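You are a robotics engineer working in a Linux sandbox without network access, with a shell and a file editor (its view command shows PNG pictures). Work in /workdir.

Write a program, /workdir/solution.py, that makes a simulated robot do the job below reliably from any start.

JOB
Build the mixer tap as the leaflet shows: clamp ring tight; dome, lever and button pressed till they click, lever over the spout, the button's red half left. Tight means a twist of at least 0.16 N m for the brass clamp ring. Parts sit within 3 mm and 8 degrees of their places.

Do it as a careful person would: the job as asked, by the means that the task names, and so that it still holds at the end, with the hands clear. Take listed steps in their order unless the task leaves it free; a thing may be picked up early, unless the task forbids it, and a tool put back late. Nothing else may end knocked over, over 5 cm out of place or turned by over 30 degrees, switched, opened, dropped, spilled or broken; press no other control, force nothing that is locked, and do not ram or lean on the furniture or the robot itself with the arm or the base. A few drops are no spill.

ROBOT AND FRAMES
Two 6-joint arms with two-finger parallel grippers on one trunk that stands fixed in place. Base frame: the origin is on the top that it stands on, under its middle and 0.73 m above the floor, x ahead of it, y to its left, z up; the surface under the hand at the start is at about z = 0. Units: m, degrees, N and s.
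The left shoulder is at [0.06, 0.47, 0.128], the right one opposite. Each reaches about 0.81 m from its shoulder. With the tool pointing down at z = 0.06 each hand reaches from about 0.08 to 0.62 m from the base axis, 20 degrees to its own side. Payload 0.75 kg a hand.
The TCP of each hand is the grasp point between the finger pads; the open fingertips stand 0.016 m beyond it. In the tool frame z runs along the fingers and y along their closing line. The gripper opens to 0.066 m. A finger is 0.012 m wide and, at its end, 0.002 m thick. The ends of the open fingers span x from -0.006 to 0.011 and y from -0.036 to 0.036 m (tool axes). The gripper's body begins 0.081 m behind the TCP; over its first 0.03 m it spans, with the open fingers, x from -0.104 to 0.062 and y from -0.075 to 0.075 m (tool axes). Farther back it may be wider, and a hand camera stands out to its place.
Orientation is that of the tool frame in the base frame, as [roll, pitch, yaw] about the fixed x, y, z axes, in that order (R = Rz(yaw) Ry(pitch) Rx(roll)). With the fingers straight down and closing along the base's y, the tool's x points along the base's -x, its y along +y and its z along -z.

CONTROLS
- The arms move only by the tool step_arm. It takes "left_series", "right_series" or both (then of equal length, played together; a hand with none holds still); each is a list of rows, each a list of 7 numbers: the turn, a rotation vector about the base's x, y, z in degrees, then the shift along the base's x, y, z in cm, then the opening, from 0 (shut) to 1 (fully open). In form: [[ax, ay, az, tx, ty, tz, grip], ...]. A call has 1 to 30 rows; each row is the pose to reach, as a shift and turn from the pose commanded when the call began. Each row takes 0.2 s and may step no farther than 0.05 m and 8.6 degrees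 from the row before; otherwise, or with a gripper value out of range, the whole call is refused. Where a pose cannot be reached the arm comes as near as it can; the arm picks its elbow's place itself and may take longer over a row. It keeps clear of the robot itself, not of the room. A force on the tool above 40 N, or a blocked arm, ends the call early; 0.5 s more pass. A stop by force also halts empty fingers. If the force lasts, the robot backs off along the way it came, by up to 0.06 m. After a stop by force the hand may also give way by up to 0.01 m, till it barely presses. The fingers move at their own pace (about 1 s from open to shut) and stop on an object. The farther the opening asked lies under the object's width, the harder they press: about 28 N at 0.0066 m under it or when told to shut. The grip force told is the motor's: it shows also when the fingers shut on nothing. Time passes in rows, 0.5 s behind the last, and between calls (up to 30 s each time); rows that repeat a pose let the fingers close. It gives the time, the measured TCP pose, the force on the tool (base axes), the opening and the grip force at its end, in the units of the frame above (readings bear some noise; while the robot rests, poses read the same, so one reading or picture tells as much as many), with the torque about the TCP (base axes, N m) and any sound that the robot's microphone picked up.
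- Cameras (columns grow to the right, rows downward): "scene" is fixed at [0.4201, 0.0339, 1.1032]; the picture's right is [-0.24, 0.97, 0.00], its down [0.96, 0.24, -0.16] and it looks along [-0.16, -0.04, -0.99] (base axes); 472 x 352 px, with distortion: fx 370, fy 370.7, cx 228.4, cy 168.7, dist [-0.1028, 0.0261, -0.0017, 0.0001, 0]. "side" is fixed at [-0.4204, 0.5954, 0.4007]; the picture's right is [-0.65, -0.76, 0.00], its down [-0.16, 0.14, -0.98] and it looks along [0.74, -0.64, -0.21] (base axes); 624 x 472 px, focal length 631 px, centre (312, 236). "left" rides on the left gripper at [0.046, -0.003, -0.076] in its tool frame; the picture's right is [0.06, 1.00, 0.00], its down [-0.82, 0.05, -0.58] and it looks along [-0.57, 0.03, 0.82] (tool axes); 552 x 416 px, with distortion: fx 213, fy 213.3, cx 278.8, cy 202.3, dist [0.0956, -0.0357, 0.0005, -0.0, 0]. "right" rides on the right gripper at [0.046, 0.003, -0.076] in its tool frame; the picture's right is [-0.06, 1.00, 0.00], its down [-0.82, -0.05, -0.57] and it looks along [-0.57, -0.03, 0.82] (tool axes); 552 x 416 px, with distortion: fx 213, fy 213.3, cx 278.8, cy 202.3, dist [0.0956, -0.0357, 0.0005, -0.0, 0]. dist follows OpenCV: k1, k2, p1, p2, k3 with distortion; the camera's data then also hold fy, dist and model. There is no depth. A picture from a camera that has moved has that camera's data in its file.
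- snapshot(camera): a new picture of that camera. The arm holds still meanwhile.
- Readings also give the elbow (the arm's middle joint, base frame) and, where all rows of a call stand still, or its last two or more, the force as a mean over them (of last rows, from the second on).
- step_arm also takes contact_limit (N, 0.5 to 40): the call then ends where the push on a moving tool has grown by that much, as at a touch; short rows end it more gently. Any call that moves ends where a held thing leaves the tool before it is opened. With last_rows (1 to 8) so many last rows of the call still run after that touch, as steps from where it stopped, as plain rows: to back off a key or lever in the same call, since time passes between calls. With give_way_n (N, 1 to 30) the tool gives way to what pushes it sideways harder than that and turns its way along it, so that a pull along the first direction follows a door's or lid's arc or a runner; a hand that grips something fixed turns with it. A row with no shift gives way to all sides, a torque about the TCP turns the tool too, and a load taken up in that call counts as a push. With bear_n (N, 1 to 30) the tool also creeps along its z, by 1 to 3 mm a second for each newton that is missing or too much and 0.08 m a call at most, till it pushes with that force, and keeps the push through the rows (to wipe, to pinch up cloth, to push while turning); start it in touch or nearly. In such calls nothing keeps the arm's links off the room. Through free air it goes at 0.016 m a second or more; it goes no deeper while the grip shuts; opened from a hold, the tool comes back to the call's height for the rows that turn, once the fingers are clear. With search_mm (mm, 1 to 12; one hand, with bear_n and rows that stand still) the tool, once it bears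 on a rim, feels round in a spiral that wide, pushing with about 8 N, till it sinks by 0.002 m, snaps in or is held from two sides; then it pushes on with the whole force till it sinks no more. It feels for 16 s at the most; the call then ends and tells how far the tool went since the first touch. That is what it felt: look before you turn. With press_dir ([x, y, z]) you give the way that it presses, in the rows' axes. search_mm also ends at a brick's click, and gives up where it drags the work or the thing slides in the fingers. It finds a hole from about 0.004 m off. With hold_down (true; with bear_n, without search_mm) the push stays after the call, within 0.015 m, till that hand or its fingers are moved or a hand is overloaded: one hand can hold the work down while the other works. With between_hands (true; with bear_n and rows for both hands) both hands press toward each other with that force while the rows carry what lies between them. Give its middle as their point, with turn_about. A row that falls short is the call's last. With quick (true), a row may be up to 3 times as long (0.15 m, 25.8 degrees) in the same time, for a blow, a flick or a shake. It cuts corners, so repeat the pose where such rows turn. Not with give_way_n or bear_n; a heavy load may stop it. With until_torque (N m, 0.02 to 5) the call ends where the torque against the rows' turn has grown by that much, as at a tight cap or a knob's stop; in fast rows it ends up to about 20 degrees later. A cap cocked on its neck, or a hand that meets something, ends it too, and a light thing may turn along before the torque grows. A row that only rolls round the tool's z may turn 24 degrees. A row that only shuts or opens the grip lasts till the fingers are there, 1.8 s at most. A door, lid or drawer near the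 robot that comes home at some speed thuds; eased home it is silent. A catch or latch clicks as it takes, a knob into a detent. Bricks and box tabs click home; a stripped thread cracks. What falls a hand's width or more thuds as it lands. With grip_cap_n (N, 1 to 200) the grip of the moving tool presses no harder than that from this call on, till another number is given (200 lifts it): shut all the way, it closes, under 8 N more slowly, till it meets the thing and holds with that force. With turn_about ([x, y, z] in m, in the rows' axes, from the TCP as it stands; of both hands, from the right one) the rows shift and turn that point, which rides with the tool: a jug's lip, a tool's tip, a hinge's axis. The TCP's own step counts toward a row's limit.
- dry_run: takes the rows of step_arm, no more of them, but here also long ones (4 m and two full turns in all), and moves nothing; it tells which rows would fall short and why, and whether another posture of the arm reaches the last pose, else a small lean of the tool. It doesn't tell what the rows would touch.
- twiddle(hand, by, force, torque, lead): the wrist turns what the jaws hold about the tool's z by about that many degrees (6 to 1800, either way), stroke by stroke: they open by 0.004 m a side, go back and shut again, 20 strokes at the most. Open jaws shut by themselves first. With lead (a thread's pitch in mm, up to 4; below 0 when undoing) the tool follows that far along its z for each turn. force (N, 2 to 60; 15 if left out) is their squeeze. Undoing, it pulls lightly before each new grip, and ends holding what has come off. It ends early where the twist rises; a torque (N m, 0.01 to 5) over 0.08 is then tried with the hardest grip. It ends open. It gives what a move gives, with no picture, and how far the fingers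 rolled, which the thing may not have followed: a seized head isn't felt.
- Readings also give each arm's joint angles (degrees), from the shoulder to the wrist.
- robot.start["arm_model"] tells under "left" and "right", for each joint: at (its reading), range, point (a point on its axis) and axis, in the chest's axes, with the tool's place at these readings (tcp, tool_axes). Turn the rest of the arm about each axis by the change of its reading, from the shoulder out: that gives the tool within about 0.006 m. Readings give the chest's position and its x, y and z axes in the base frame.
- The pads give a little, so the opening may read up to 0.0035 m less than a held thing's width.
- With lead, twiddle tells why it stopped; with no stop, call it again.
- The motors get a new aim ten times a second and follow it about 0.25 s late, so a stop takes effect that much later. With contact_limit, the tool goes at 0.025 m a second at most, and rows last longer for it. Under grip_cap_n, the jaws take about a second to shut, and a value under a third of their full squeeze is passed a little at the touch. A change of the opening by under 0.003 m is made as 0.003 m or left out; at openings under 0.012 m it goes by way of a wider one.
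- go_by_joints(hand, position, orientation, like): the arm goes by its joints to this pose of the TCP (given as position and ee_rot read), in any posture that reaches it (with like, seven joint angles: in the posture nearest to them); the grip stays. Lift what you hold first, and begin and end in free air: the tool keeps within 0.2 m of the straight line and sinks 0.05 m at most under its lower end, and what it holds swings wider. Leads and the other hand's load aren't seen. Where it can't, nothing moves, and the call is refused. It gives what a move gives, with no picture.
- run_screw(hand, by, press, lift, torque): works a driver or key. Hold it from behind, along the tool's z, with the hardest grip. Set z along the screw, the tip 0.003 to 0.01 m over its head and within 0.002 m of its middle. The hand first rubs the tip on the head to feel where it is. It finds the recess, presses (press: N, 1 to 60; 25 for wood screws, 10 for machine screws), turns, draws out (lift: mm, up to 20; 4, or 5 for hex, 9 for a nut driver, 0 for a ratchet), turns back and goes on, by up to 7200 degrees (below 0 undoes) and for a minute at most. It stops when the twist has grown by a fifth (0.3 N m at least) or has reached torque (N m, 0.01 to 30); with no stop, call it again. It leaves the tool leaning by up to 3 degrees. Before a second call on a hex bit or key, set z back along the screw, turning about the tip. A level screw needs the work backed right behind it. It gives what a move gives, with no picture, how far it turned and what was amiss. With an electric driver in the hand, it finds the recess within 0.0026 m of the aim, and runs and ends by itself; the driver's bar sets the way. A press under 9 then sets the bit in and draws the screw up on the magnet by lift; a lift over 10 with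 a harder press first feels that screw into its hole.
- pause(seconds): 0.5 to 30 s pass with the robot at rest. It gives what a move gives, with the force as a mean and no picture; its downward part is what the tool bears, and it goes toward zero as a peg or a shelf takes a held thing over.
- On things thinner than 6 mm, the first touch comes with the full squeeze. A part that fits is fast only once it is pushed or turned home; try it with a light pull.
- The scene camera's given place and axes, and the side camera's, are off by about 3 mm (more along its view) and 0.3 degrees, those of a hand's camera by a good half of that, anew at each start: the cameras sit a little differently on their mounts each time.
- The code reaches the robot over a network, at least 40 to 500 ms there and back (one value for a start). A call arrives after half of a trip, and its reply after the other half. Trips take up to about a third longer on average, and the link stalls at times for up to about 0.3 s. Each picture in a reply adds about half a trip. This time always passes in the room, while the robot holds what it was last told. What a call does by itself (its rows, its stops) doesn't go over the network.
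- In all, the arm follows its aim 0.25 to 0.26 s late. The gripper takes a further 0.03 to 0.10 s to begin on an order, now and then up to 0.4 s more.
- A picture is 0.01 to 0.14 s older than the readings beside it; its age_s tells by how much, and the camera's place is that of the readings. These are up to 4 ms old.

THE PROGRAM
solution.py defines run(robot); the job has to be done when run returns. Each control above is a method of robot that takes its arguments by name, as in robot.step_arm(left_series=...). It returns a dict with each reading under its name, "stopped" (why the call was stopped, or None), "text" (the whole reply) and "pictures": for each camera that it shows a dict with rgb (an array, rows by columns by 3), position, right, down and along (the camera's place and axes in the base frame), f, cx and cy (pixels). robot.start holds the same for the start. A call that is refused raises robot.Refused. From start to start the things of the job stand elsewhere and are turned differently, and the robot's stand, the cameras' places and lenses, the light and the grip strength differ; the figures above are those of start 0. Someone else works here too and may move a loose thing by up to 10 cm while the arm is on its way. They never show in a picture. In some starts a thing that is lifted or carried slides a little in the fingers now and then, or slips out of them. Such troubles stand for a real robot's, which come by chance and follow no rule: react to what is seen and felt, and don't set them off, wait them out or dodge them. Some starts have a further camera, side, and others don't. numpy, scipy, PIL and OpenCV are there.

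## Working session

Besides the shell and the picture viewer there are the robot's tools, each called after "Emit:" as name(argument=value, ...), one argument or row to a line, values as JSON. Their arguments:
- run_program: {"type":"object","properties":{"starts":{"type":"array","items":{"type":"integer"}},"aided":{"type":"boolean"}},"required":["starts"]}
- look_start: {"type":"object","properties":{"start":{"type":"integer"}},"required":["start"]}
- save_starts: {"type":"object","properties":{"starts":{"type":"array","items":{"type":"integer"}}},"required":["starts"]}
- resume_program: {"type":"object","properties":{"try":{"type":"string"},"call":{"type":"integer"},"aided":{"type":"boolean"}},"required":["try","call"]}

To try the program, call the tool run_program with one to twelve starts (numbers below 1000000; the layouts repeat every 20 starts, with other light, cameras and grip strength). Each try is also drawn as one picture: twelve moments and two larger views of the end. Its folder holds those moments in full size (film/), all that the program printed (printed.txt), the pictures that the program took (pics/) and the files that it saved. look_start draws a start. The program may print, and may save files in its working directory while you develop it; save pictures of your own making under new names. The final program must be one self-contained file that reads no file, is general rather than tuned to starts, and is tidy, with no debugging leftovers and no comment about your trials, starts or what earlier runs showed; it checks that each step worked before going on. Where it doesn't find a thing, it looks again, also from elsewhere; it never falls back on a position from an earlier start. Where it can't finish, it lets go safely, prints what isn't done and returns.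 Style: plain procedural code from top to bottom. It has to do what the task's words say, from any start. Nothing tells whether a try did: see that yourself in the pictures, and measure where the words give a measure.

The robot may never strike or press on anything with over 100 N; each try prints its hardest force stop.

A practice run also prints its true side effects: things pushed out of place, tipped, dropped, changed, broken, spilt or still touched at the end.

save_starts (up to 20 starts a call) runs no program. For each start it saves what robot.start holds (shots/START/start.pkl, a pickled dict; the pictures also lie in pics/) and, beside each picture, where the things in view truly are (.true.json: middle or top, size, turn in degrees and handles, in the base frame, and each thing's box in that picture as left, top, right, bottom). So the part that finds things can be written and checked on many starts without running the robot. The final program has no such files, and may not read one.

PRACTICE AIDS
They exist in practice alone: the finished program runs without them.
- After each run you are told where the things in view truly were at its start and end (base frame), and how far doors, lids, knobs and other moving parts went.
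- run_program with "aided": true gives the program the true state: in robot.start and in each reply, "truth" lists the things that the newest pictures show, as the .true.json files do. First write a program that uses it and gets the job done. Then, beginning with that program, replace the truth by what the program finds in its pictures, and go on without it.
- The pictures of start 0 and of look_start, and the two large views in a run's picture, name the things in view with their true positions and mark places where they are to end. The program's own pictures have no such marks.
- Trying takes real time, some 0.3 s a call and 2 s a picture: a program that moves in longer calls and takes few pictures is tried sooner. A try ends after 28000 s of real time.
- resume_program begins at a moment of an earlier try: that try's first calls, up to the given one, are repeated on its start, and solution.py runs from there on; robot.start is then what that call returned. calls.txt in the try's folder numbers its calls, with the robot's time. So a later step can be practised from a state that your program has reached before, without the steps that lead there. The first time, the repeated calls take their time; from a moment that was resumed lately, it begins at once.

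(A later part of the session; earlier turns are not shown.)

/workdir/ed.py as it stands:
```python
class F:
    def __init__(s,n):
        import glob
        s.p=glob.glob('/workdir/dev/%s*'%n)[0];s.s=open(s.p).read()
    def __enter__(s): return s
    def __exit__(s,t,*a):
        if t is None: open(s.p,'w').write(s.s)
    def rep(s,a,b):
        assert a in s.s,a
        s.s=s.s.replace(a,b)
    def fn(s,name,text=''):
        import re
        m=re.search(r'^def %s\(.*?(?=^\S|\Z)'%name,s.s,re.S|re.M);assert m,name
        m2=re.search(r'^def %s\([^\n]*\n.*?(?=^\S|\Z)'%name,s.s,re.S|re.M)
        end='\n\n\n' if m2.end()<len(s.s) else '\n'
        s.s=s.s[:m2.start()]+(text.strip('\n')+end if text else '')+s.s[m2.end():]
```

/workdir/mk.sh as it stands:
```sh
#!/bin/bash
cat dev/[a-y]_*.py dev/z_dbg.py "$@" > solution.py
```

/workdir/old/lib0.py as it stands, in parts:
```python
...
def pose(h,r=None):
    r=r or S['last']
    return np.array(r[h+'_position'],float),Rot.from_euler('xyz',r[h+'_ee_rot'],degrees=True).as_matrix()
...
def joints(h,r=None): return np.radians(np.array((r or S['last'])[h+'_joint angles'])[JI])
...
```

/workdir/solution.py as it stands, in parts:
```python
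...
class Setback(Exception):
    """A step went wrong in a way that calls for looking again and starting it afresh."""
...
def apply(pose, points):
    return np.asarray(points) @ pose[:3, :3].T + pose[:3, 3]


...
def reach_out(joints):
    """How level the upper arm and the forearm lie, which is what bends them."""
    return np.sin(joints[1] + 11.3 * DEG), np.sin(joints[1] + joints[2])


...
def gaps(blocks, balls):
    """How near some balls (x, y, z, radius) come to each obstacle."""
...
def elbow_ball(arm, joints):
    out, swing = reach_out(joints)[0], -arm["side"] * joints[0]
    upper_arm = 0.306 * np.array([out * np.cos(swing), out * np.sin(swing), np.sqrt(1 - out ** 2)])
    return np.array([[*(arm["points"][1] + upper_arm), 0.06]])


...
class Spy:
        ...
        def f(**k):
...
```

```bash
cd /workdir && sed -n 1,330p dev/a_core.py
```

```text
"""Builds the mixer tap: seal, cartridge, clamp ring, dome, limiter ring, lever, button, rod.

Lengths are in metres and poses are 4 x 4 matrices. Each arm first calibrates itself against the
tap's board, so that a "pose" below is where the hand truly is, not where its motors read it.
"""
from collections import Counter
from itertools import product

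import cv2
import numpy as np
from scipy import ndimage
from scipy.spatial.transform import Rotation

MM = 0.001
DEG = np.pi / 180
DOWN = np.diag([-1.0, 1.0, -1.0, 1.0])


class Setback(Exception):
    """A step went wrong in a way that calls for looking again and starting it afresh."""


# ---------------------------------------------------------------- geometry

def shift(x=0.0, y=0.0, z=0.0):
    pose = np.eye(4)
    pose[:3, 3] = x, y, z
    return pose


def turn(vector):
    pose = np.eye(4)
    pose[:3, :3] = cv2.Rodrigues(np.array(vector, float))[0]
    return pose


def spin(angle):
    return turn([0, 0, angle])


def inverse(pose):
    return np.linalg.inv(pose)


def apply(pose, points):
    return np.asarray(points) @ pose[:3, :3].T + pose[:3, 3]


def nudged(pose, step):
    """The pose shifted by step[:3] and turned about its own origin by step[3:]."""
    out = turn(step[3:]) @ pose
    out[:3, 3] = pose[:3, 3] + step[:3]
    return out


def difference(pose, start):
    """The step that nudges start into pose."""
    vector = Rotation.from_matrix(pose[:3, :3] @ start[:3, :3].T).as_rotvec()
    return np.r_[pose[:3, 3] - start[:3, 3], vector]


def wrapped(angle, period=2 * np.pi):
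    return (angle + period / 2) % period - period / 2


def heading(pose):
    """The turn about the vertical, of an upright part or of a hand that points down."""
    return np.arctan2(-pose[0, 1], pose[1, 1])


def tilt(pose):
    return np.arccos(np.clip(pose[2, 2], -1, 1))


def raised(pose, rise):
    return shift(0, 0, rise) @ pose


def at_height(pose, height):
    return raised(pose, height - pose[2, 3])


def apart(pose, other):
    return np.hypot(*(pose - other)[:2, 3])


def hand_down(point, yaw):
    return shift(*point) @ spin(yaw) @ DOWN


# ---------------------------------------------------------------- the arms' kinematics

JOINTS = [0, 1, 3, 4, 5, 6]
PLAY = np.array([0.15, 0.55, 0.42, 0.2, 0.2, 0.2]) * DEG   # how far a moving joint trails its aim
STIFFNESS = np.array([43.0, 265.0, 227.0, 10.0, 37.0, 10.4])   # N m per radian
TOUCH = 4.0   # a push above this, in N, is more than friction
# What an arm calibrates, with the spread expected: joint offsets (6), bending of shoulder and
# elbow (2), the camera's place on the hand (6), and the arm's x, y and turn about the tap (3).
SPREAD = np.r_[np.array([0.5, 0.4, 0.6, 1.5, 1.5, 2.5, 0.3, 0.3]) * DEG,
               [2 * MM] * 3, [0.2 * DEG] * 3, 10 * MM, 10 * MM, 1.5 * DEG]


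def new_arm(robot, name, tap):
    start = robot.start
    model = start["arm_model"][name]
    chest = np.array(start["chest position"])
    axes = np.array(model["axis"], float)[JOINTS]
    home = shift(*(chest + model["tcp"]))
    home[:3, :3] = Rotation.from_matrix(np.array(model["tool_axes"]).T).as_matrix()
    arm = dict(robot=robot, name=name, side=1 if name == "left" else -1, home=home,
               axes=axes / np.linalg.norm(axes, axis=1)[:, None],
               points=np.array(model["point"])[JOINTS] + chest,
               at=np.array(model["at"])[JOINTS] * DEG,
               limits=np.array(model["range"])[JOINTS] * DEG,
               lag=np.zeros(6), grip=1.0, fix=np.zeros(len(SPREAD)), doubt=np.diag(SPREAD ** 2),
               tap=tap, clicks=0, held=None, parked=False, snags=[])
    arm["limits"][4, 0] = 18 * DEG   # the wrist is kept bent, clear of its singular posture
    take_readings(arm, start)
    arm["mount"] = inverse(arm["read"]) @ stated_pose(start["pictures"][name])
    return arm


def take_readings(arm, reply):
    name = arm["name"]
    arm["read"] = shift(*reply[name + "_position"])
    arm["read"][:3, :3] = Rotation.from_euler("xyz", reply[name + "_ee_rot"], degrees=True).as_matrix()
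    arm["joints"] = np.array(reply[name + "_joint angles"])[JOINTS] * DEG
    arm["width"] = reply[name + "_width"]
    arm["push"] = reply[name + "_contact_force"][2]
    arm["twist"] = reply[name + "_torque"][2]
    heard = str(reply.get("heard") or "")
    arm["clicks"] += heard.count("snap") + heard.count("click") - heard.count("pop")


def forward(arm, joints):
    """The tool's pose at these joint angles, and its Jacobian."""
    chain, axes, points = np.eye(4), [], []
    for axis, point, angle in zip(arm["axes"], arm["points"], joints - arm["at"]):
        axes.append(chain[:3, :3] @ axis)
        points.append(apply(chain, point))
        link = turn(axis * angle)
        link[:3, 3] = point - link[:3, :3] @ point
        chain = chain @ link
    tool = chain @ arm["home"]
    return tool, np.hstack([np.cross(axes, tool[:3, 3] - points), axes]).T


def solve_joints(arm, pose, joints):
    """The joint angles for a pose, found from a guess; None where there are none."""
    for _ in range(25):
        tool, jacobian = forward(arm, joints)
        error = difference(pose, tool)
        if np.abs(error).max() < 1e-5:
            return joints
        step = np.linalg.solve(jacobian.T @ jacobian + 1e-7 * np.eye(6), jacobian.T @ error)
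        joints = joints + step * min(1.0, 0.5 / np.abs(step).max())
    return None


def reach_out(joints):
    """How level the upper arm and the forearm lie, which is what bends them."""
    return np.sin(joints[1] + 11.3 * DEG), np.sin(joints[1] + joints[2])


def joint_error(joints, fix):
    upper, fore = reach_out(joints)
    return fix[:6] + [0, fix[6] * upper, fix[7] * fore, 0, 0, 0]


def sag(joints):
    upper, fore = reach_out(joints)
    return np.array([0, 0.8 * upper + 0.45 * fore, 0.45 * fore, 0, 0, 0]) * DEG


def footing(arm, fix):
    """How the arm as a whole stands off its nominal place."""
    return nudged(arm["tap"], np.r_[fix[14:16], 0, 0, 0, fix[16]]) @ inverse(arm["tap"])


def true_pose(arm, read=None, joints=None, fix=None):
    """Where the tool truly is at a reading (the newest, if none is given)."""
    read = arm["read"] if read is None else read
    joints = arm["joints"] if joints is None else joints
    fix = arm["fix"] if fix is None else fix
    bent = forward(arm, joints + joint_error(joints, fix))[0]
    return footing(arm, fix) @ bent @ inverse(forward(arm, joints)[0]) @ read


def to_wrist(arm, pose):
    return apply(pose, [0, 0, -0.2]) - arm["points"][1]


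def bearing(arm, point):
    """The direction of a point from the shoulder, which is the hand's yaw at no roll."""
    return np.arctan2(point[1] - arm["points"][1][1], point[0] - arm["points"][1][0])


def joints_for(arm, pose, margin=2 * DEG):
    """The joint readings that put the tool truly at this pose; None if it is out of reach."""
    pose = inverse(footing(arm, arm["fix"])) @ pose
    away = to_wrist(arm, pose)
    swing = -arm["side"] * np.arctan2(away[1], away[0])
    roll = wrapped(swing + arm["side"] * heading(pose))
    joints = solve_joints(arm, pose, np.array([swing, 0.4, 1.2, 0.0, 1.55, roll]))
    if joints is None:
        return None
    joints = joints - joint_error(joints, arm["fix"])
    joints[5] = wrapped(joints[5])
    low, high = arm["limits"].T
    return joints if np.all(joints > low + margin) and np.all(joints < high - margin) else None


# ---------------------------------------------------------------- moving

def play_rows(arm, steps, **options):
    """Sends steps (shift and turn from the present aim); False if the twist asked for ends them."""
    rows = [[*map(float, step[3:] / DEG), *map(float, step[:3] * 100), float(arm["grip"])]
            for step in np.array(steps, float)]
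    reply = arm["robot"].step_arm(**{arm["name"] + "_series": rows}, **options)
    take_readings(arm, reply)
    stop = reply["stopped"] or ("out of reach" if "out of reach" in reply["text"] else None)
    if stop:
        arm["lag"] = np.zeros(6)
        if "until_torque" not in options:
            raise Setback(stop)
    return not stop


def fine_joints(arm):
    """The joint angles worked out from the pose, which is read more finely than they are."""
    joints = solve_joints(arm, arm["read"], arm["joints"])
    return arm["joints"] if joints is None else joints


def way_between(arm, first, last, count):
    """Poses from one posture to another: the wrist swings round the shoulder and the TCP rises evenly."""
    ends = [forward(arm, joints)[0] for joints in (first, last)]
    radii = [np.hypot(*to_wrist(arm, end)[:2]) for end in ends]
    poses = []
    for share in np.linspace(0, 1, count + 1):
        blend = np.array([1 - share, share])
        pose = forward(arm, blend @ [first, last])[0]
        away = to_wrist(arm, pose)[:2]
        pose[:2, 3] += away * (blend @ radii / np.hypot(*away) - 1)
        poses.append(at_height(pose, blend @ [end[2, 3] for end in ends]))
    return poses


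def drive(arm, goal, pace=0.022, load=0.0, **options):
    """Takes the joints to these readings, aiming past them by their play, their sag and what
    they yield to a downward push of load newtons."""
    before = fine_joints(arm)
    moving = (np.abs(goal - before) > 0.04 * DEG) | (load > 0)
    first = before + arm["lag"] - sag(before)
    beyond = -load * forward(arm, goal)[1][2] / STIFFNESS if load else PLAY * np.sign(goal - before)
    last = np.where(moving, goal + beyond - sag(goal), first)
    rough = way_between(arm, first, last, 8)
    legs = np.array([difference(b, a) for a, b in zip(rough, rough[1:])])
    count = 1 + int(8 * max(np.linalg.norm(legs[:, :3], axis=1).max() / pace,
                            np.linalg.norm(legs[:, 3:], axis=1).max() / (8 * DEG)))
    poses = way_between(arm, first, last, count)
    for begin in range(0, count, 30):
        if not play_rows(arm, [difference(pose, poses[begin]) for pose in poses[begin + 1:begin + 31]], **options):
            return False
    after = fine_joints(arm)
    arm["lag"] = last + sag(after) - after
    if load == 0 and arm["push"] < TOUCH:
        trailing = PLAY * np.sign(after - before)
        arm["lag"] = np.where(np.abs(after - before) > 2 * DEG,
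                              np.clip(arm["lag"], trailing - 0.1 * DEG, trailing + 0.1 * DEG),
                              np.clip(arm["lag"], -PLAY - 0.1 * DEG, PLAY + 0.1 * DEG))
    return True


def move(arm, pose, pace, load=0.0):
    goal = joints_for(arm, pose)
    if goal is None:
        raise Setback("out of reach")
    drive(arm, goal, pace, load)


def ease_off(arm):
    """Aims the joints at where they are, so that the hand presses on nothing."""
    for _ in range(3):
        aim = fine_joints(arm) - sag(arm["joints"])
        pose, jacobian = forward(arm, aim)
        step = difference(pose, forward(arm, aim + arm["lag"])[0])
        play_rows(arm, [step / 3, step * 2 / 3, step])
        if arm["push"] < TOUCH:
            break
        arm["lag"] = -arm["push"] * jacobian[2] / STIFFNESS
    arm["lag"] = np.zeros(6)


def set_grip(arm, width, **options):
    arm["grip"] = float(np.clip(width / 0.066, 0, 1))
    play_rows(arm, np.zeros((2, 6)), **options)


# ---------------------------------------------------------------- cameras

def stated_pose(picture):
    pose = shift(*picture["position"])
    axes = np.array([picture["right"], picture["down"], picture["along"]], float)
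    pose[:3, :3] = Rotation.from_matrix(axes.T).as_matrix()
    return pose


def as_view(picture):
    return dict(rgb=np.asarray(picture["rgb"], np.float32), pose=stated_pose(picture),
                focal=np.array([picture["f"], picture.get("fy", picture["f"])]),
                centre=np.array([picture["cx"], picture["cy"]]) - 0.5,
                dist=np.array(picture.get("dist", np.zeros(5)), float))


def camera_pose(arm, view, fix):
    return true_pose(arm, view["read"], view["joints"], fix) @ nudged(arm["mount"], fix[8:14])


def hand_view(arm, picture):
    view = as_view(picture)
    view.update(read=view["pose"] @ inverse(arm["mount"]), joints=arm["joints"], width=arm["width"])
    place_view(arm, view)
    return view


def place_view(arm, view, pose=None):
    view["pose"] = camera_pose(arm, view, arm["fix"]) if pose is None else pose
    view["tool"] = view["pose"] @ inverse(nudged(arm["mount"], arm["fix"][8:14]))
```

```bash
cd /workdir && cat dev/c_motion.py; ls runs | tail -30; grep -n "would meet\|Refused\|meet the" runs/*/printed.txt | cut -c1-220 | tail -20
```

```text
# ---------------------------------------------------------------- fine motion

def slopes_at(arm, point):
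    """The joint angles, and the Jacobian of a point that rides with the tool."""
    joints = fine_joints(arm)
    jacobian = forward(arm, joints)[1]
    jacobian[:3] += np.cross(jacobian[3:].T, point - true_pose(arm)[:3, 3]).T
    return joints, jacobian


def settle(arm, goal, held=np.eye(4), near=0.6 * MM, level=1.2 * MM, tries=8):
    """Brings the tool, or what it holds, close to a goal that lies a few millimetres off.

    Only the shoulder and the wrist move, since the other joints stick and then jump too far."""
    for _ in range(tries):
        now = true_pose(arm) @ held
        error = difference(goal, now)
        off_level = error[2] > level or error[2] < -level and arm["push"] < TOUCH
        if not off_level and (arm["push"] > TOUCH or np.hypot(*error[:2]) < near and abs(error[5]) < 1.2 * DEG):
            return
        joints, jacobian = slopes_at(arm, now[:3, 3])
        used, rows = ([1, 3, 4, 5], [0, 1, 2, 5]) if off_level else ([3, 4, 5], [0, 1, 5])
        step = np.zeros(6)
        step[used] = np.linalg.solve(jacobian[np.ix_(rows, used)], error[rows])
        drive(arm, joints + np.clip(step, -0.2, 0.2) * (np.abs(step) > 0.07 * DEG), 0.008)


def dip(arm, depth):
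    """Lowers the tool by the shoulder alone, till it has sunk that far or meets something."""
    height = true_pose(arm)[2, 3] - depth
    for _ in range(8):
        left = true_pose(arm)[2, 3] - height
        if left < 0.5 * MM or arm["push"] > TOUCH:
            return
        joints, jacobian = slopes_at(arm, true_pose(arm)[:3, 3])
        drive(arm, joints - np.eye(6)[1] * np.clip(left, 1.5 * MM, 3 * MM) / jacobian[2, 1], 0.002)


def sink(arm, goal, force):
    """Lowers the tool straight to the goal, but only till it pushes with that force or a catch clicks.
    False if the wrist buckles sideways instead."""
    load, clicks, aside = 0.0, arm["clicks"], np.zeros(2)
    for _ in range(40):
        now = true_pose(arm)
        pressed = arm["push"] > force or load > force + 15 or arm["clicks"] > clicks
        buckled = load > 0 and apart(now, goal) > 7 * MM
        if now[2, 3] < goal[2, 3] + 1 * MM or pressed or buckled:
            break
        if load == 0 and arm["push"] > TOUCH:
            load = arm["push"] + 4
        aside = np.clip(0.8 * aside + 0.5 * (goal - now)[:2, 3], -6 * MM, 6 * MM) * (load > 0)
        move(arm, shift(*aside) @ at_height(goal, max(goal[2, 3], now[2, 3] - (3 if load else 5) * MM)), 0.002, load)
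        if load and true_pose(arm)[2, 3] > now[2, 3] - 1.5 * MM:
            load += 3
    ease_off(arm)
    return not buckled
039_start240
039_start241
039_start244
039_start245
039_start246
039_start247
039_start248
039_start249
039_start250
039_start251
040_start240
040_start244
040_start247
040_start249
041_start249
041_start252
041_start253
041_start254
041_start255
041_start256
041_start257
041_start258
041_start259
041_start260
041_start261
041_start262
042_start247
042_start252
042_start258
042_start260
runs/007_start1/printed.txt:37:    raise Refused(got["refused"])
runs/007_start1/printed.txt:38:Refused: row 1 steps farther than a row can; nothing moved
```

```bash
cd /workdir && ls runs/042_start260; cat tr.sh; ./tr.sh 042_start260 125 160 | cut -c1-260 | head -70; grep -n "body\|itself" runs/*/calls.txt runs/*/printed.txt 2>/dev/null | cut -c1-300 | head -20
```

```text
calls.txt
film
film.png
log.pkl
pics
printed.txt
solution.py
trace.txt
views0000.pkl
views0040.pkl
views0080.pkl
views0120.pkl
views0160.pkl
views0200.pkl
#!/bin/bash
# tr.sh run from [to]
awk -v a=${2:-0} -v b=${3:-99999} '{n=substr($1,2)+0; if(n>=a&&n<=b)print}' runs/$1/trace.txt | tr -s ' ' | sed 's/\[ /[/g; s/ \]/]/g; s/-0\. /0 /g; s/\. / /g' | cut -c1-220
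[125] inspect button 180: 2.69 90: 2.26 90: 2.24 90: 1.88 90: 1.85 ERR [0.6 -0.2 -0.] | true tilt 180
[125] plan right 4.38 lean 147.0 yaws 30.0 30.0
[127] sight 0.937 0.851 ERR [-0.2 0.1 0.] | true tilt 180
[129] sight 0.952 0.8 ERR [-0.1 0 0.] | true tilt 180
[134] sight 0.921 0.84 ERR [-0.1 -0.2 0.1] | true tilt 180
[137] held 0.755 [-0.3 0 0.5 0 -0.2 0.] ERR [-0.6 -0.5 0.5] | true tilt 179
[137] noplan
[137] noplan
[137] noplan
[137] plan right 6.45 lean 146.0 yaws None 29.9
[140] >> step_arm right hand out of reach, approached as far as the arm can: row 6 (row 6: the arm would meet the robot's body; short by 0.017 m and 2.0 degrees)
[140] SETBACK button out of reach
[141] noplan
[141] noplan
[141] noplan
[141] plan right 6.48 lean 146.0 yaws None -0.0542
[141] SETBACK button no clear way
[142] noplan
[142] noplan
[142] noplan
[142] plan right 6.48 lean 146.0 yaws None -0.0542
[142] SETBACK button no clear way
[143] noplan
[143] noplan
[143] noplan
[143] plan right 6.48 lean 146.0 yaws None -0.0542
[143] SETBACK button no clear way
[143] STEP button
[144] >> step_arm heard: thud
[146] lead 0.1204 [164.4 173.3 0.]
[146] lead 0.716 [172.7 168.5 9.]
[146] plan left 0.4 lean 0.0 yaws None -75.0
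[148] inspect button 90: 1.43 90: 1.30 90: 1.07 180: 0.97 45: 0.81 ERR [0 3 -0.] | true tilt 90
[148] plan left 0.051 lean 0.0 yaws None -0.0
[150] inspect button 90: 2.63 90: 2.21 180: 2.14 45: 1.36 ERR [2.6 -0.6 -0.] | true tilt 90
[150] plan left 7.06 lean 50.0 yaws 24.5 -90.0
[152] sight 0.643 0.39 ERR [0.7 -0.6 -0.] | true tilt 90
[154] sight 0.692 0.356 ERR [1.3 -0.5 -0.] | true tilt 90
[160] sight 0.64 0.602 ERR [-0.1 2.6 -0.1] | true tilt 90
```

```bash
cd /workdir && cat dev/z_dbg.py; cat lg.py; python3 lg.py 042_start260 135 145 | cut -c1-420
```

```text
# ---- development only
import pickle, copy
np.set_printoptions(suppress=True, precision=1, linewidth=200)
LOG = []
TRACE = open('trace.txt', 'w')
VIEWS = []
ROOMS = {}
TRUTH = {}
FIRST = {}
STATE = dict(calls=0, tag='')
def trace(*a):
    if a[0] == 'room': STATE['room'] = a[1]; return
    if a[0] == 'STEP': STATE['tag'] = a[1]; ROOMS[a[1]] = (STATE['calls'], copy.deepcopy({k: ([{p: q for p, q in x.items() if p != 'robot'} for x in v] if k == 'arms' else v) for k, v in STATE['room'].items() if k != 'robot'}))
    print('[%d]' % STATE['calls'], *[float('%.3g' % x if abs(x) > .2 else '%.4f' % x) if isinstance(x, (float, np.floating)) else x for x in a], file=TRACE, flush=True)
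class Spy:
    def __init__(s, robot):
        s.r = robot; s.start = robot.start; s.Refused = robot.Refused
        for t in robot.start.get('truth') or []: TRUTH[t['name']] = t
    def __getattr__(s, n):
        def f(**k):
            r = getattr(s.r, n)(**k)
            STATE['calls'] += 1
            if STATE['calls'] > 1300: raise SystemExit('too many calls')
            for t in r.get('truth') or []: TRUTH[t['name']] = t; FIRST.setdefault(t['name'], t)
            STATE['truth'] = r.get('truth')
            LOG.append((STATE['calls'], n, k, {a: b for a, b in r.items() if a != 'pictures'}))
            extra = [l for l in r['text'].split('\n') if not l.startswith(('time_s', 'left_', 'right_', 'chest', 'left joints', 'right joints', 'taken', 'stops so far', 'head pan'))]
            if extra or r['stopped']: trace('   >>', n, r['stopped'] if not extra else '', ' | '.join(extra)[:400])
            if n == 'snapshot' and k['camera'] in ('scene', 'side'):
                VIEWS.append(dict(view=as_view(r['pictures'][k['camera']]), cam=k['camera'], call=STATE['calls'], truth=r.get('truth'), tag=STATE['tag']))
            return r
        return f
_look = look
def look(arm):
    v = _look(arm)
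    VIEWS.append(dict(view=dict(v, rgb=v['rgb'].astype(np.uint8)), cam=arm['name'], call=STATE['calls'], truth=STATE['truth'], tag=STATE['tag'], arm=copy.deepcopy({k: x for k, x in arm.items() if k not in ('robot', 'other', 'room')})))
    return v
def dump():
    for v in VIEWS:
        v['view'] = {k: (x.astype(np.uint8) if k == 'rgb' else x) for k, x in v['view'].items() if k in ('rgb', 'pose', 'focal', 'centre', 'dist', 'read', 'joints', 'width', 'tool')}
    pickle.dump(dict(log=LOG, views=[], rooms=ROOMS), open('log.pkl', 'wb'))
    for k in range(0, len(VIEWS), 40): pickle.dump(VIEWS[k:k + 40], open('views%04d.pkl' % k, 'wb'))
def run(robot):
    try: main(Spy(robot))
    finally: dump()
N = {'foot seal': 'rubber foot seal', 'cartridge': 'tap cartridge', 'clamp ring': 'brass clamp ring', 'dome': 'chrome dome', 'limiter ring': 'red limiter ring', 'lever': 'tap lever', 'button': 'hot and cold button', 'waste rod': 'pop-up waste rod'}
def tpose(n, t=None):
    t = t or TRUTH[N[n]]
    return shift(*t['centre'][:2], (t['foot_top_z'][0] + t['foot_top_z'][1] - PARTS[n]['model']['corners'][:, 2].max()) / 2) @ spin(t['yaw'] * DEG) @ shift(0, .031 * (n == 'lever') - .0015 * (n == 'cartridge'), 0)
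def vs(n, pose):
    t = [t for t in STATE.get('truth') or [] if t['name'] == N[n]]
    if not t or N['waste rod'] not in FIRST: return ''
    rod = FIRST[N['waste rod']]['centre']; tap = shift(rod[0] - .08, rod[1] + .2)
    W = STATE['room']['tap'] @ inverse(tap); t = t[0]
    if t['tilt'] > 30: return 'ERR %s | true tilt %d' % ((apply(pose, PARTS[n]['model']['middle'] + [0, -.031 * (n == 'lever'), 0]) - apply(W, t['centre'])) / MM, t['tilt'])
    T = W @ tpose(n, t); h = shift(*PARTS[n]['model']['middle'])
    return 'ERR %s yaw %.0f | true %s tilt %d' % ((pose @ h - T @ h)[:3, 3] / MM, 0 if PARTS[n]['yaw'] is None else wrapped(heading(pose) - heading(T)) / DEG, (tpose(n, t)[:3, 3] - tap[:3, 3]) / MM, t['tilt'])
def revive(robot, run, call):
    """the room as it was at a snapshot call (or STEP) of an earlier run"""
    L = pickle.load(open('/workdir/runs/%s/log.pkl' % run, 'rb'))
    import glob
    for p in sorted(glob.glob('/workdir/runs/%s/views*.pkl' % run)): L['views'] += pickle.load(open(p, 'rb'))
    name, (c0, room) = max(((n, x) for n, x in L['rooms'].items() if x[0] <= call), key=lambda x: x[1][0])
    for V in L['views']:
        for t in V['truth'] or []: FIRST.setdefault(t['name'], t)
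        if c0 < V['call'] <= call and 'arm' in V:
            room['arms'][V['cam'] == 'right'] = V['arm']; room['arms'][V['cam'] != 'right']['parked'] = True
    for arm in room['arms']:
        arm.update(robot=robot, tap=room['tap']); take_readings(arm, dict(robot.start, heard=''))
    room.setdefault('times', Counter())
    for arm in room['arms']: arm.setdefault('snags', [])
    for arm in room['arms']: arm['limits'][4, 0] = 18 * DEG
    STATE.update(room=room, calls=0, tag=name)
    return room
from ut import *
a=sys.argv;L=load(a[1])['log']
for l in L:
    if not int(a[2])<=l[0]<=int(a[3]): continue
    if l[1]=='snapshot': print(l[0],'snap');continue
    h='left' if 'left_series' in l[2] else 'right';r=l[3];rows=np.array(l[2].get(h+'_series',[[0]*7]))
    print(l[0],h[0],r['time_s'],len(rows),'d',rows[-1,3:6]*10,'rz %.0f'%rows[-1,2],'p',np.array(r[h+'_position'])*1000,'F',r[h+'_contact_force'],'w',r[h+'_width'],r[h+'_grip_force'],r.get('heard',''))
135 r 215.3 2 d [0. 0. 0.] rz 0 p [ 238.1 -328.1   18.8] F [-0.3, -0.1, 11.3] w 0.0165 33.1 
136 r 216.7 4 d [ 3.6  0.3 52.6] rz -0 p [ 239.6 -329.9   62.8] F [-0.4, 0.0, -1.7] w 0.0165 33.2 
137 snap
138 r 218.9 3 d [-0.8 -0.7 50.4] rz -0 p [ 240.4 -329.5  113.8] F [0.0, 0.0, -2.3] w 0.0165 33.2 
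139 r 225.5 30 d [ -6.1 411.6  -0.6] rz 2 p [235.3  79.1 110.5] F [0.5, -4.4, 0.4] w 0.0165 33.1 
140 r 227.3 6 d [-92.2  88.9  -0.1] rz 7 p [161.9 157.8 110.6] F [1.1, -6.0, 0.1] w 0.0165 33.2 
141 r 228.5 3 d [0. 0. 0.] rz 0 p [161.9 158.2 110.7] F [0.9, -6.3, -0.4] w 0.0165 32.6 
142 r 230.7 3 d [0. 0. 0.] rz 0 p [161.9 158.2 110.7] F [0.9, -6.2, -0.5] w 0.0165 33.1 
143 r 233.1 3 d [0. 0. 0.] rz 0 p [161.9 158.2 110.7] F [0.6, -4.8, 0.0] w 0.0165 32.7 
144 r 240.8 30 d [ 246.2 -435.4   91.5] rz -25 p [ 405.6 -272.5  201.6] F [2.4, 2.4, 0.6] w 0.0653 0.0 thud
145 r 245.0 18 d [ -86.4 -165.3   54.9] rz -2 p [ 321.5 -437.5  261.6] F [2.6, 2.2, -0.2] w 0.0653 0.0 
```

```bash
cd /workdir && cp -r dev old/dev_042 && grep -n "elbow_ball" -r dev/*.py *.py | grep -v solution.py; cat > /tmp/e1.py <<'EOF'
from ed import F
with F('d_') as f:
    f.fn('elbow_ball', '''def forearm_balls(arm, joints, pose):
    """The elbow and the forearm as balls, with the tool at this pose."""
    out, swing = reach_out(joints)[0], -arm["side"] * joints[0]
    elbow = arm["points"][1] + 0.306 * np.array([out * np.cos(swing), out * np.sin(swing), np.sqrt(1 - out ** 2)])
    return np.c_[np.linspace(elbow, apply(pose, [0, 0, -0.2]), 8), [0.06] + [0.04] * 7]
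''')
    f.rep('gaps(blocks, elbow_ball(arm, joints)).min() < 0', 'gaps(blocks, forearm_balls(arm, joints, pose)).min() < 0')
    f.rep('''    if best is None:
        raise Setback("no clear way")''', '''    if best is None:
        arm["snags"].append(pose)
        raise Setback("no clear way")''')
EOF
PYTHONPATH=. python3 /tmp/e1.py && ./mk.sh && cat t18.py | head -60; cat ut.py
```

```text
dev/d_plan.py:65:def elbow_ball(arm, joints):
dev/d_plan.py:85:    if joints is None or gaps(blocks, elbow_ball(arm, joints)).min() < 0:
"""feasibility under measuring noise, and after a part was moved"""
from t2 import *
import t2
rng=np.random.default_rng(int(sys.argv[2]));mode=sys.argv[1];bad=tot=0
for i in range(20):
    base=make_room(i)
    for n in PARTS:
        for k in range(3 if n in base['places'] else 0):
            room=copy.deepcopy(base);p=room['places'][n]
            if mode=='noise': room['places'][n]=shift(*rng.normal(0,.0015,2))@p@spin(rng.normal(0,.04))
            elif n=='waste rod': continue
            else:
                for _ in range(99):
                    a=rng.uniform(0,6.3);r=rng.uniform(.04,.1);q=shift(r*np.cos(a),r*np.sin(a))@p@spin(rng.normal(0,.4));C=apply(q,PARTS[n]['model']['corners'])
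                    if gaps(obstacles(room,n)[1:],np.c_[C,0*C[:,0]]).min()>.008: break
                room['places'][n]=q
            t2.n=n;out.clear();tot+=1;q=room['places'][n]
            try: bring(room,n)
            except (Setback,RecursionError): bad+=1;print(i,n,q[:2,3]/MM,(q-room['tap'])[:2,3]/MM,*out[:4])
        base['places'][n]=seat_of(base,n);base['done'].append(n)
print(mode,bad,tot)
import sys,pickle,glob,json,os
import numpy as np,cv2
from mont import mont
for f in sorted(glob.glob('/workdir/dev/[a-y]_*.py')): exec(compile(open(f).read(),f,'exec'))
np.set_printoptions(suppress=True,precision=1,linewidth=200)
VERB=[0]
def trace(*a):
    if VERB[0]: print(*a)
def load(run):
    L=pickle.load(open(f'/workdir/runs/{run}/log.pkl','rb'))
    for p in sorted(glob.glob(f'/workdir/runs/{run}/views*.pkl')): L['views']+=pickle.load(open(p,'rb'))
    return L
def fl(v):
    v=dict(v);v['rgb']=v['rgb'].astype(np.float32);return v
def zoom(v,c,r,out=380,pts=None,gain=1,text=None,px=None):
    uv=project(v,np.array(c,float)) if len(c)==3 else np.array(c,float)
    if len(c)==3: r=r*v['focal'][0]/apply(inverse(v['pose']),c)[2]
    s=out/(2*r);M=np.array([[s,0,out/2-s*uv[0]],[0,s,out/2-s*uv[1]]])
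    im=cv2.warpAffine(np.clip(v['rgb'][...,::-1]*float(gain),0,255).astype(np.uint8),M,(out,out),flags=cv2.INTER_CUBIC)
    for P,col in zip([project(v,p) for p in pts or []]+list(px or []),[(0,255,0),(255,0,255),(0,255,255),(0,0,255)]):
        for q in (P*s+M[:,2]):
            if np.abs(q).max()<2000: cv2.circle(im,tuple(np.round(q*16).astype(int)),14,col,-1,cv2.LINE_AA,4)
    if text: cv2.putText(im,str(text),(3,13),0,0.42,(0,255,255),1)
    return im
def truth(i):
    T={}
    for f in glob.glob(f'/workdir/shots/{i%20}/pics/*.true.json'):
        for t in json.load(open(f))['things']: T[t['name']]=t
    return T
exec(open('/workdir/dev/z_dbg.py').read().split('finally: dump()')[1]);TRUTH={};STATE={}
def tr(V,n):
    t=[t for t in V['truth'] or [] if t['name']==N.get(n,n)]
    return t[0] if t else None
```

```bash
cd /workdir && nproc; (timeout 560 python3 t18.py noise 5 > /tmp/a1.txt 2>&1 &) ; timeout 560 python3 t18.py moved 6 > /tmp/a2.txt 2>&1; sleep 5; cut -c1-200 /tmp/a1.txt /tmp/a2.txt
```

```text
2
moved 0 420
```

```bash
cd /workdir && cat dev/e_find.py
```

```text
# ---------------------------------------------------------------- finding things

TABLE_X, TABLE_Y = (-0.35, 0.3), (-0.52, 0.53)   # where things are looked for, in the tap's frame
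MARGIN = 0.007   # of bare table or wood that is expected round a part
TAP_OUTLINE = [((-26, 26, 18, 112), (26, 26, 18, 112)), ((-122, 17, 62, 85), (0, 17, 62, 85)),
               ((0, 7, 18, 60), (57, 7, 18, 60))]   # body, spout and the rod's tube, as slabs
UPRIGHT = ((0.0, 0.0),)
ROD_IN_STAND, STAND_TOP = 0.004, 0.034   # the heights of the rod's foot and of its stand


def tints(view):
    """How much lighter, warmer and greener each pixel is than the table round it, as logarithms."""
    logs = np.log(cv2.GaussianBlur(view["rgb"], (0, 0), 0.6) + 8)
    values = logs @ np.array([[1 / 3, 1, -0.5], [1 / 3, 0, 1], [1 / 3, -1, -0.5]], np.float32)
    coarse = cv2.resize(values, None, fx=0.25, fy=0.25, interpolation=cv2.INTER_AREA)
    lit = coarse[..., 0] > np.log(50)
    table = np.median(coarse[lit & (coarse[..., 1] < np.percentile(coarse[lit, 1], 15))], axis=0)
    weights = np.all(np.abs(coarse - table) < [0.7, 0.14, 0.05], axis=2).astype(np.float32)
    local = (cv2.GaussianBlur(coarse * weights[..., None], (0, 0), 5) + 1e-3 * table) \
        / (cv2.GaussianBlur(weights, (0, 0), 5)[..., None] + 1e-3)
    return values - cv2.resize(local, values.shape[1::-1])


def ramp(values, none, full):
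    return np.clip((values - none) / (full - none), 0, 1)


def colours_in(view):
    """For each colour, how far each pixel has it; for PLAIN, how far it has any of the others."""
    if "colours" not in view:
        light, warm, green = np.moveaxis(tints(view), 2, 0)
        dull = ramp(ndimage.maximum_filter(warm, 3), 0.55, 0.42) * ramp(np.abs(green), 0.09, 0.05)
        glare = ramp(light, 0.35, 0.5) * ramp(ndimage.maximum_filter(green, 41 if "tool" in view else 7), 0.09, 0.14)
        colours = {RED: ramp(green, -0.08, -0.28) * ramp(warm, 0.1, 0.35), BLUE: ramp(warm + green, -0.06, -0.25),
                   BRASS: np.maximum(ramp(green, 0.08, 0.16), glare),
                   DARK: ramp(np.minimum(warm, 0.25) - light, 0.25, 0.55) * ramp(warm, 0.7, 0.5),
                   GREY: np.maximum(ramp(warm, 0.06, 0.16) * ramp(light, -0.25, -0.05), ramp(light, 0.25, 0.45)) * dull}
        colours[PLAIN] = np.max(list(colours.values()), axis=0)
        colours[SHINY] = np.maximum(colours[GREY], colours[DARK])
        colours[PAINTED] = np.maximum(colours[RED], colours[BLUE])
        colours["wood"] = ramp(warm, 0.4, 0.6) * ramp(np.abs(green - 0.06), 0.08, 0.04)
        colours["table"] = ramp(np.abs(warm), 0.16, 0.06) * ramp(np.abs(light), 0.6, 0.3)
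        colours["seen"] = np.ones_like(light)
        if "tool" in view:
            free = ~behind_fingers(view, np.indices(light.shape[::-1]).T)
            colours = {name: shown * free for name, shown in colours.items()}
        view["colours"] = colours
    return view["colours"]


def cleared(room, view, others=()):
    """The view with the tap, and these other parts, blanked out."""
    outlines = [apply(room["tap"] @ spin(-90 * DEG), slab_corners(slab) * MM) for slab in TAP_OUTLINE]
    outlines += [apply(pose, PARTS[name]["model"]["corners"]) for name, pose in room["places"].items()
                 if name in others or name in room["done"]]
    covered = np.zeros(view["rgb"].shape[:2], np.uint8)
    for points in outlines:
        pixels = project(view, points)
        if (pixels[:, 0] > -999).any():
            cv2.fillConvexPoly(covered, cv2.convexHull(np.int32(np.rint(pixels[pixels[:, 0] > -999]))), 1)
    free = ndimage.maximum_filter(covered, 3) == 0
    return dict(view, colours={name: shown * free for name, shown in colours_in(view).items()})


def share_of(view, colour, points):
    """How much of a colour the view shows at a two-dimensional array of points."""
    return np.nan_to_num(sample(colours_in(view)[colour], project(view, points))).mean()


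def ground_grid(frame, half, cell):
    steps = np.arange(-round(half / cell), round(half / cell) + 1) * cell
    return apply(frame, np.stack(np.meshgrid(steps, steps, [0.0]), -1)[:, :, 0])


def stencil(model, pose, eye, centre, cell):
    """The part's colours as eye sees them against a level grid round centre, with a PLAIN margin."""
    faces = apply(pose, model["faces"])
    ways = faces.mean(1) - eye
    normals = np.cross(faces[:, 2] - faces[:, 0], faces[:, 3] - faces[:, 1])
    facing = (normals * ways).sum(1)
    mirrors_ceiling = ways[:, 2] * (normals ** 2).sum(1) > 2 * facing * normals[:, 2]
    colours = np.where((model["colours"] == ANY) & mirrors_ceiling, GREY, model["colours"])
    if model is BUTTON and tilt(pose) > FALLEN:
        colours[np.isin(colours, (RED, BLUE))] = PAINTED
    if model is BUTTON and tilt(pose) > UPTURNED:   # its underside may mirror the dark hand
        colours[colours == GREY] = SHINY
    cast = (eye - centre + (faces - eye) * (centre[2] - eye[2]) / (faces[..., 2:] - eye[2]))[..., :2] / cell
    half = int(np.abs(cast).max() + MARGIN / cell) + 1
    image = np.zeros((2 * half + 1, 2 * half + 1), np.uint8)
    cast = np.rint((cast + half) * 16).astype(np.int32)
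    for k in np.argsort(-np.linalg.norm(ways, axis=1)):
        if facing[k] < 0:
            cv2.fillConvexPoly(image, cast[k], int(colours[k]), shift=4)
    image[ndimage.binary_fill_holes(image) & (image == PLAIN)] = model["hole"]
    beside = cv2.distanceTransform(np.uint8(image == PLAIN), cv2.DIST_L2, 3)
    image[(beside > MARGIN / cell) | (beside > 0) & (beside < 1.5)] = ANY
    return image


def likeness(view, model, pose, reach=0.0, margin=True):
    """How well the picture shows the part's colours (1 at best), with bare ground round it if margin,
    at each place of a grid round the pose; and those places."""
    eye, middle = view["pose"][:3, 3], apply(pose, model["middle"])
    cell = min(np.linalg.norm(eye - middle) / view["focal"][0], 1.5 * MM)
    image = stencil(model, pose, eye, middle, cell)
    steps = round(reach / cell)
    pixels = project(view, ground_grid(shift(*middle), (steps + len(image) // 2) * cell, cell))

    def overlap(colour, area):
        shown = np.nan_to_num(sample(colours_in(view)[colour], pixels))
        return cv2.matchTemplate(shown, np.float32(area), cv2.TM_CCORR).ravel()

    body = (image != PLAIN) & (image != ANY)
    whole = np.maximum(overlap("seen", body), 0.6 * body.sum() + 1)
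    if model is BUTTON and tilt(pose) > FALLEN and margin and "tool" in view:
        # It looks much the same whichever way it lies, so colour that is left unexplained counts, too.
        whole += 3 * (overlap(GREY, image == PLAIN) + overlap(PAINTED, (image != ANY) & (image != PAINTED)))
        whole += 0.5 * overlap(DARK, image == SHINY)   # that may be a mere shadow
    scores = sum(overlap(colour, image == colour) for colour in np.unique(image[body])) / whole
    if margin:
        scores -= overlap(PLAIN, image == PLAIN) / (image == PLAIN).sum()
    return scores, ground_grid(shift(*pose[:3, 3]), steps * cell, cell).reshape(-1, 3)


def shifted_to_match(view, name, pose, reach, margin=True):
    """The best likeness of the part within reach of this pose, and the pose shifted there."""
    scores, places = likeness(view, PARTS[name]["model"], pose, reach, margin)
    return scores.max(), shift(*(places[scores.argmax()] - pose[:3, 3])) @ pose


def find_patch(view, evidence, height, inner, outer):
    """The frame in which the evidence is highest in an inner rectangle and lowest in the rest of an
    outer one (each as two corners), on a level at that height; and the contrast between them."""
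    cell, best = 0.004, (-np.inf, None)
    half = np.abs(outer).max()
    spots = ground_grid(np.eye(4), half, cell)[..., :2]
    inside, around = (np.all((spots > low) & (spots < high), axis=2) for low, high in (inner, outer))
    around &= ~inside
    weights = np.float32(inside / inside.sum() - around / around.sum())
    for yaw in np.arange(-30, 31, 1.5) * DEG:
        frame = shift(0.35, 0, height) @ spin(yaw)
        shown = np.nan_to_num(sample(evidence, project(view, ground_grid(frame, 0.32 + half, cell))))
        scores = cv2.matchTemplate(shown, weights, cv2.TM_CCORR).ravel()
        if scores.max() > best[0]:
            best = scores.max(), shift(*ground_grid(frame, 0.32, cell).reshape(-1, 3)[scores.argmax()]) @ spin(yaw)
    return at_height(best[1], 0), best[0]


def find_tap(view):
    """The tap's frame by its board; None if the view does not show it."""
    low, high = np.array([BOARD_X, BOARD_Y]).T
    tap, contrast = find_patch(view, colours_in(view)["wood"] - colours_in(view)["table"], BOARD_TOP,
                               (low, high), (low - 0.023, high + 0.023))
    if contrast < 0.6:
        return None
    guess = inverse(tap) @ view["pose"]
    spread = leeway((4, 4, 3), (0.1, 0.1, 2))
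    spread[:3, 5] = np.cross([0, 0, spread[5, 5]], guess[:3, 3])
    pose, _, _, count = fit_board(view, guess, spread @ spread.T)
    trace("tap", contrast, count)
    tap = view["pose"] @ inverse(pose)
    return shift(*tap[:2, 3]) @ spin(heading(tap)) if count >= 35 else None


def find_leaflet(view):
    """The leaflet, which leans back from its foot, as obstacles; none if the view does not show it."""
    foot, contrast = find_patch(view, colours_in(view)[GREY] - colours_in(view)["table"], 0.0,
                                ((0, -0.21), (0.02, 0.21)), ((-0.02, -0.26), (0.02, 0.26)))
    trace("leaflet", contrast, foot[:2, 3] / MM, heading(foot) / DEG)
    return [block(foot, 0.1 + back, 0, 0.1, 0.215, 0, 1.43 * back + 0.02)
            for back in np.arange(0, 0.19, 0.015)] if contrast > 0.9 else []


def ground_at(room, points):
    x, y, _ = apply(inverse(room["tap"]), points).T
    return BOARD_TOP * ((x > BOARD_X[0]) & (x < BOARD_X[1]) & (y > BOARD_Y[0]) & (y < BOARD_Y[1]))


def on_even_ground(room, name, pose):
    corners = apply(pose, PARTS[name]["model"]["corners"])
    corners = corners[corners[:, 2] < corners[:, 2].min() + BOARD_TOP]
    clear = not room["stands"] or gaps(np.array(room["stands"]), np.c_[corners[:, :2], 0 * corners[:, :2]]).min() > 0
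    level = len(set(ground_at(room, corners))) == 1 and lowest(name, pose) < 2 * BOARD_TOP
    return level and (clear or name == "waste rod")


def rest_poses(name, rests=UPRIGHT, step=15):
    """The part resting on the ground in these ways and in every direction, its middle over the origin."""
    model, poses = PARTS[name]["model"], []
    for angle, roll in rests:
        directed = name == "lever" or angle < np.pi and (angle or name == "button")
        for yaw in np.arange(0, 360, step if directed else 360) * DEG:
            pose = spin(yaw) @ turn([0, angle, 0]) @ spin(roll) @ shift(*-model["middle"])
            poses.append(raised(pose, ROD_IN_STAND * (name == "waste rod" and angle == 0) - lowest(name, pose)))
    return poses


def lowest(name, pose):
    return apply(pose, PARTS[name]["model"]["corners"])[:, 2].min()


def highest(name, pose):
    return apply(pose, PARTS[name]["model"]["corners"])[:, 2].max()


def middle_of(name, pose):
    return apply(pose, PARTS[name]["model"]["middle"])


def best_match(room, view, name, poses, point, reach):
    """The likeness and the pose of what looks most like the part near a point."""
    best = (-1.0, None)
    for level in set(ground_at(room, ground_grid(shift(*point), reach, reach).reshape(-1, 3))):
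        for pose in poses:
            start = shift(*point[:2], level) @ pose
            scores, places = likeness(view, PARTS[name]["model"], start, reach)
            scores[ground_at(room, places - pose[:3, 3]) != level] = -1
            place = shift(*(places[scores.argmax()] - start[:3, 3])) @ start
            middle = np.r_[middle_of(name, place), 0][None]
            if scores.max() > best[0] and gaps(np.array(room["fixtures"]), middle).min() > 0:
                best = scores.max(), place
    return best


def best_matches(room, view, name, rest, point):
    """The few best matches near a point for one way of resting, each in another direction."""
    least = 0.5 if name == "button" and rest[0] > 60 * DEG else PARTS[name]["sure"]
    poses = rest_poses(name, [rest], 5 if name in ("lever", "waste rod") else 15)
    matches = [best_match(room, view, name, [pose], point, 0.045) for pose in poses]
    best = []
    for score, pose in sorted(matches, key=lambda match: -match[0]):
        if score > least and all(np.linalg.norm(difference(pose, other)[3:]) > 40 * DEG for _, other in best):
            best.append((score, pose))
    return best[:5 if rest[0] else 1]


def sightings(room, view, name, rests=UPRIGHT):
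    """What may be the part, resting in one of these ways, anywhere in the view: the likeliest first."""
    found, poses, eye = [], rest_poses(name, rests), view["pose"]
    for x in np.arange(*TABLE_X, 0.08):
        for y in np.arange(*TABLE_Y, 0.08):
            spot = room["tap"] @ shift(x, y)
            shown, table = (share_of(view, key, ground_grid(spot, 0.06, 0.003)) for key in (PLAIN, "table"))
            if shown > 0.002 and apart(spot, eye) < 1.3 * eye[2, 3] and (table > 0.1 or ground_at(room, spot[:3, 3])):
                found.append(best_match(room, view, name, poses, spot[:3, 3], 0.041))
    return sorted((one for one in found if one[0] > 0.12), key=lambda one: -one[0])


def find_stands(view):
    """The small wooden stands beside the board, as low obstacles."""
    spots = ground_grid(shift(0.25, 0, 0.005), 0.5, 0.002)
    pixels = project(view, spots)
    wood, table = (np.nan_to_num(sample(colours_in(view)[key], pixels)) for key in ("wood", "table"))
    labels, count = ndimage.label(ndimage.binary_closing(wood > 0.5, iterations=2))
    stands = []
    for label in range(1, count + 1):
        area = ndimage.binary_fill_holes(labels == label) if 150 < (labels == label).sum() < 900 else None
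        if area is not None and wood[area].mean() > 0.8 \
                and table[ndimage.binary_dilation(area, iterations=7) & ~area].mean() > 0.15:
            (x, y), (long, wide), angle = cv2.minAreaRect(spots[area][:, :2].astype(np.float32))
            stands.append([x, y, angle * DEG, long / 2, wide / 2, 0, 0.012])
    return stands


def red_side(view, name, pose):
    """The pose, turned so that an upright button's red half lies where the view shows it."""
    if name != "button" or tilt(pose) > FALLEN:
        return pose
    angles = np.arange(0, 360, 6) * DEG
    circle = np.c_[np.cos(angles), np.sin(angles), 0 * angles]
    points = np.array([radius * circle + [0, 0, 14] for radius in (3, 4, 5, 6)])
    pixels = project(view, apply(pose, points * MM))
    redness = np.nan_to_num(sample(colours_in(view)[RED] - colours_in(view)[BLUE], pixels)).sum(0)
    return pose @ spin(np.arctan2(-redness @ np.sin(angles), -redness @ np.cos(angles)))


def lug_signs(view, pose, yaws):
    """For each of these turns of the cartridge, how clearly the view shows its blue lug (or not)."""
    lug = np.array([[x, y, z] for x in (-2, 0, 2) for y, z in ((19, 20), (20.5, 19), (20.5, 16), (20.5, 13))]) * MM
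    signs = []
    for yaw in yaws:
        turned = pose @ spin(yaw - heading(pose))
        shown = ~hidden_by(CARTRIDGE, apply(inverse(turned), view["pose"][:3, 3]), lug)
        blue = np.nan_to_num(sample(colours_in(view)[BLUE], project(view, apply(turned, lug[None]))))[0]
        signs.append(((blue - 0.3) * shown).mean())
    return np.array(signs)
```

```bash
cd /workdir && sleep 20; cat /tmp/a1.txt | cut -c1-200; python3 lint.py; cat res.py | head -50
```

```text
once new_arm; once hand_view; once board_outline; once warmth; once camera_at_tap; once sight_fingers; once visible_edges; once edge_strength; once outline_blocks; once forearm_balls; once tints; once stencil; once find_tap; once on_even_ground; once lug_signs; once survey; once inspect; once in_stand; once leads; once find_lug; once perches; once sight_in_tube; once sight_on_tap; once line_up; once put_on; once easiest_way; once set_upright; once bring; once screw_down; once is_placed; once advance; once fit; once withdraw; once main; once Spy; once dump; unused def revive

revive UNDEFINED {'glob'}
revive shadows {'run'}
keys never read {'log', 'heard'}
"""res.py NNN : outcome per start from the log"""
from ut import *
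import re
for d in sorted(glob.glob('runs/%s_*'%sys.argv[1]),key=lambda s:int(s.split('start')[1])):
    T=open(d+'/trace.txt').read().split('\n')
    sb=[re.sub(r'SETBACK ','',l)[:70] for l in T if 'SETBACK' in l]
    steps=[l.split()[0] for l in T if 'STEP' in l]
    dips={};tag=''
    for l in T:
        if 'STEP' in l: tag=l.split()[2][:3]
        if '] dip' in l: dips[tag]=dips.get(tag,0)+1
    st=[float(l.split()[2]) for l in T if '] stroke' in l]
    print(d[5:],open(d+'/calls.txt').read().split('\n')[-2],'|',open(d+'/printed.txt').read().strip().split('\n')[-1][:60],'| dips',*dips.values(),'| turn',sum(st),'|',''.join(steps))
    if sb: print('    ',*sb)
```

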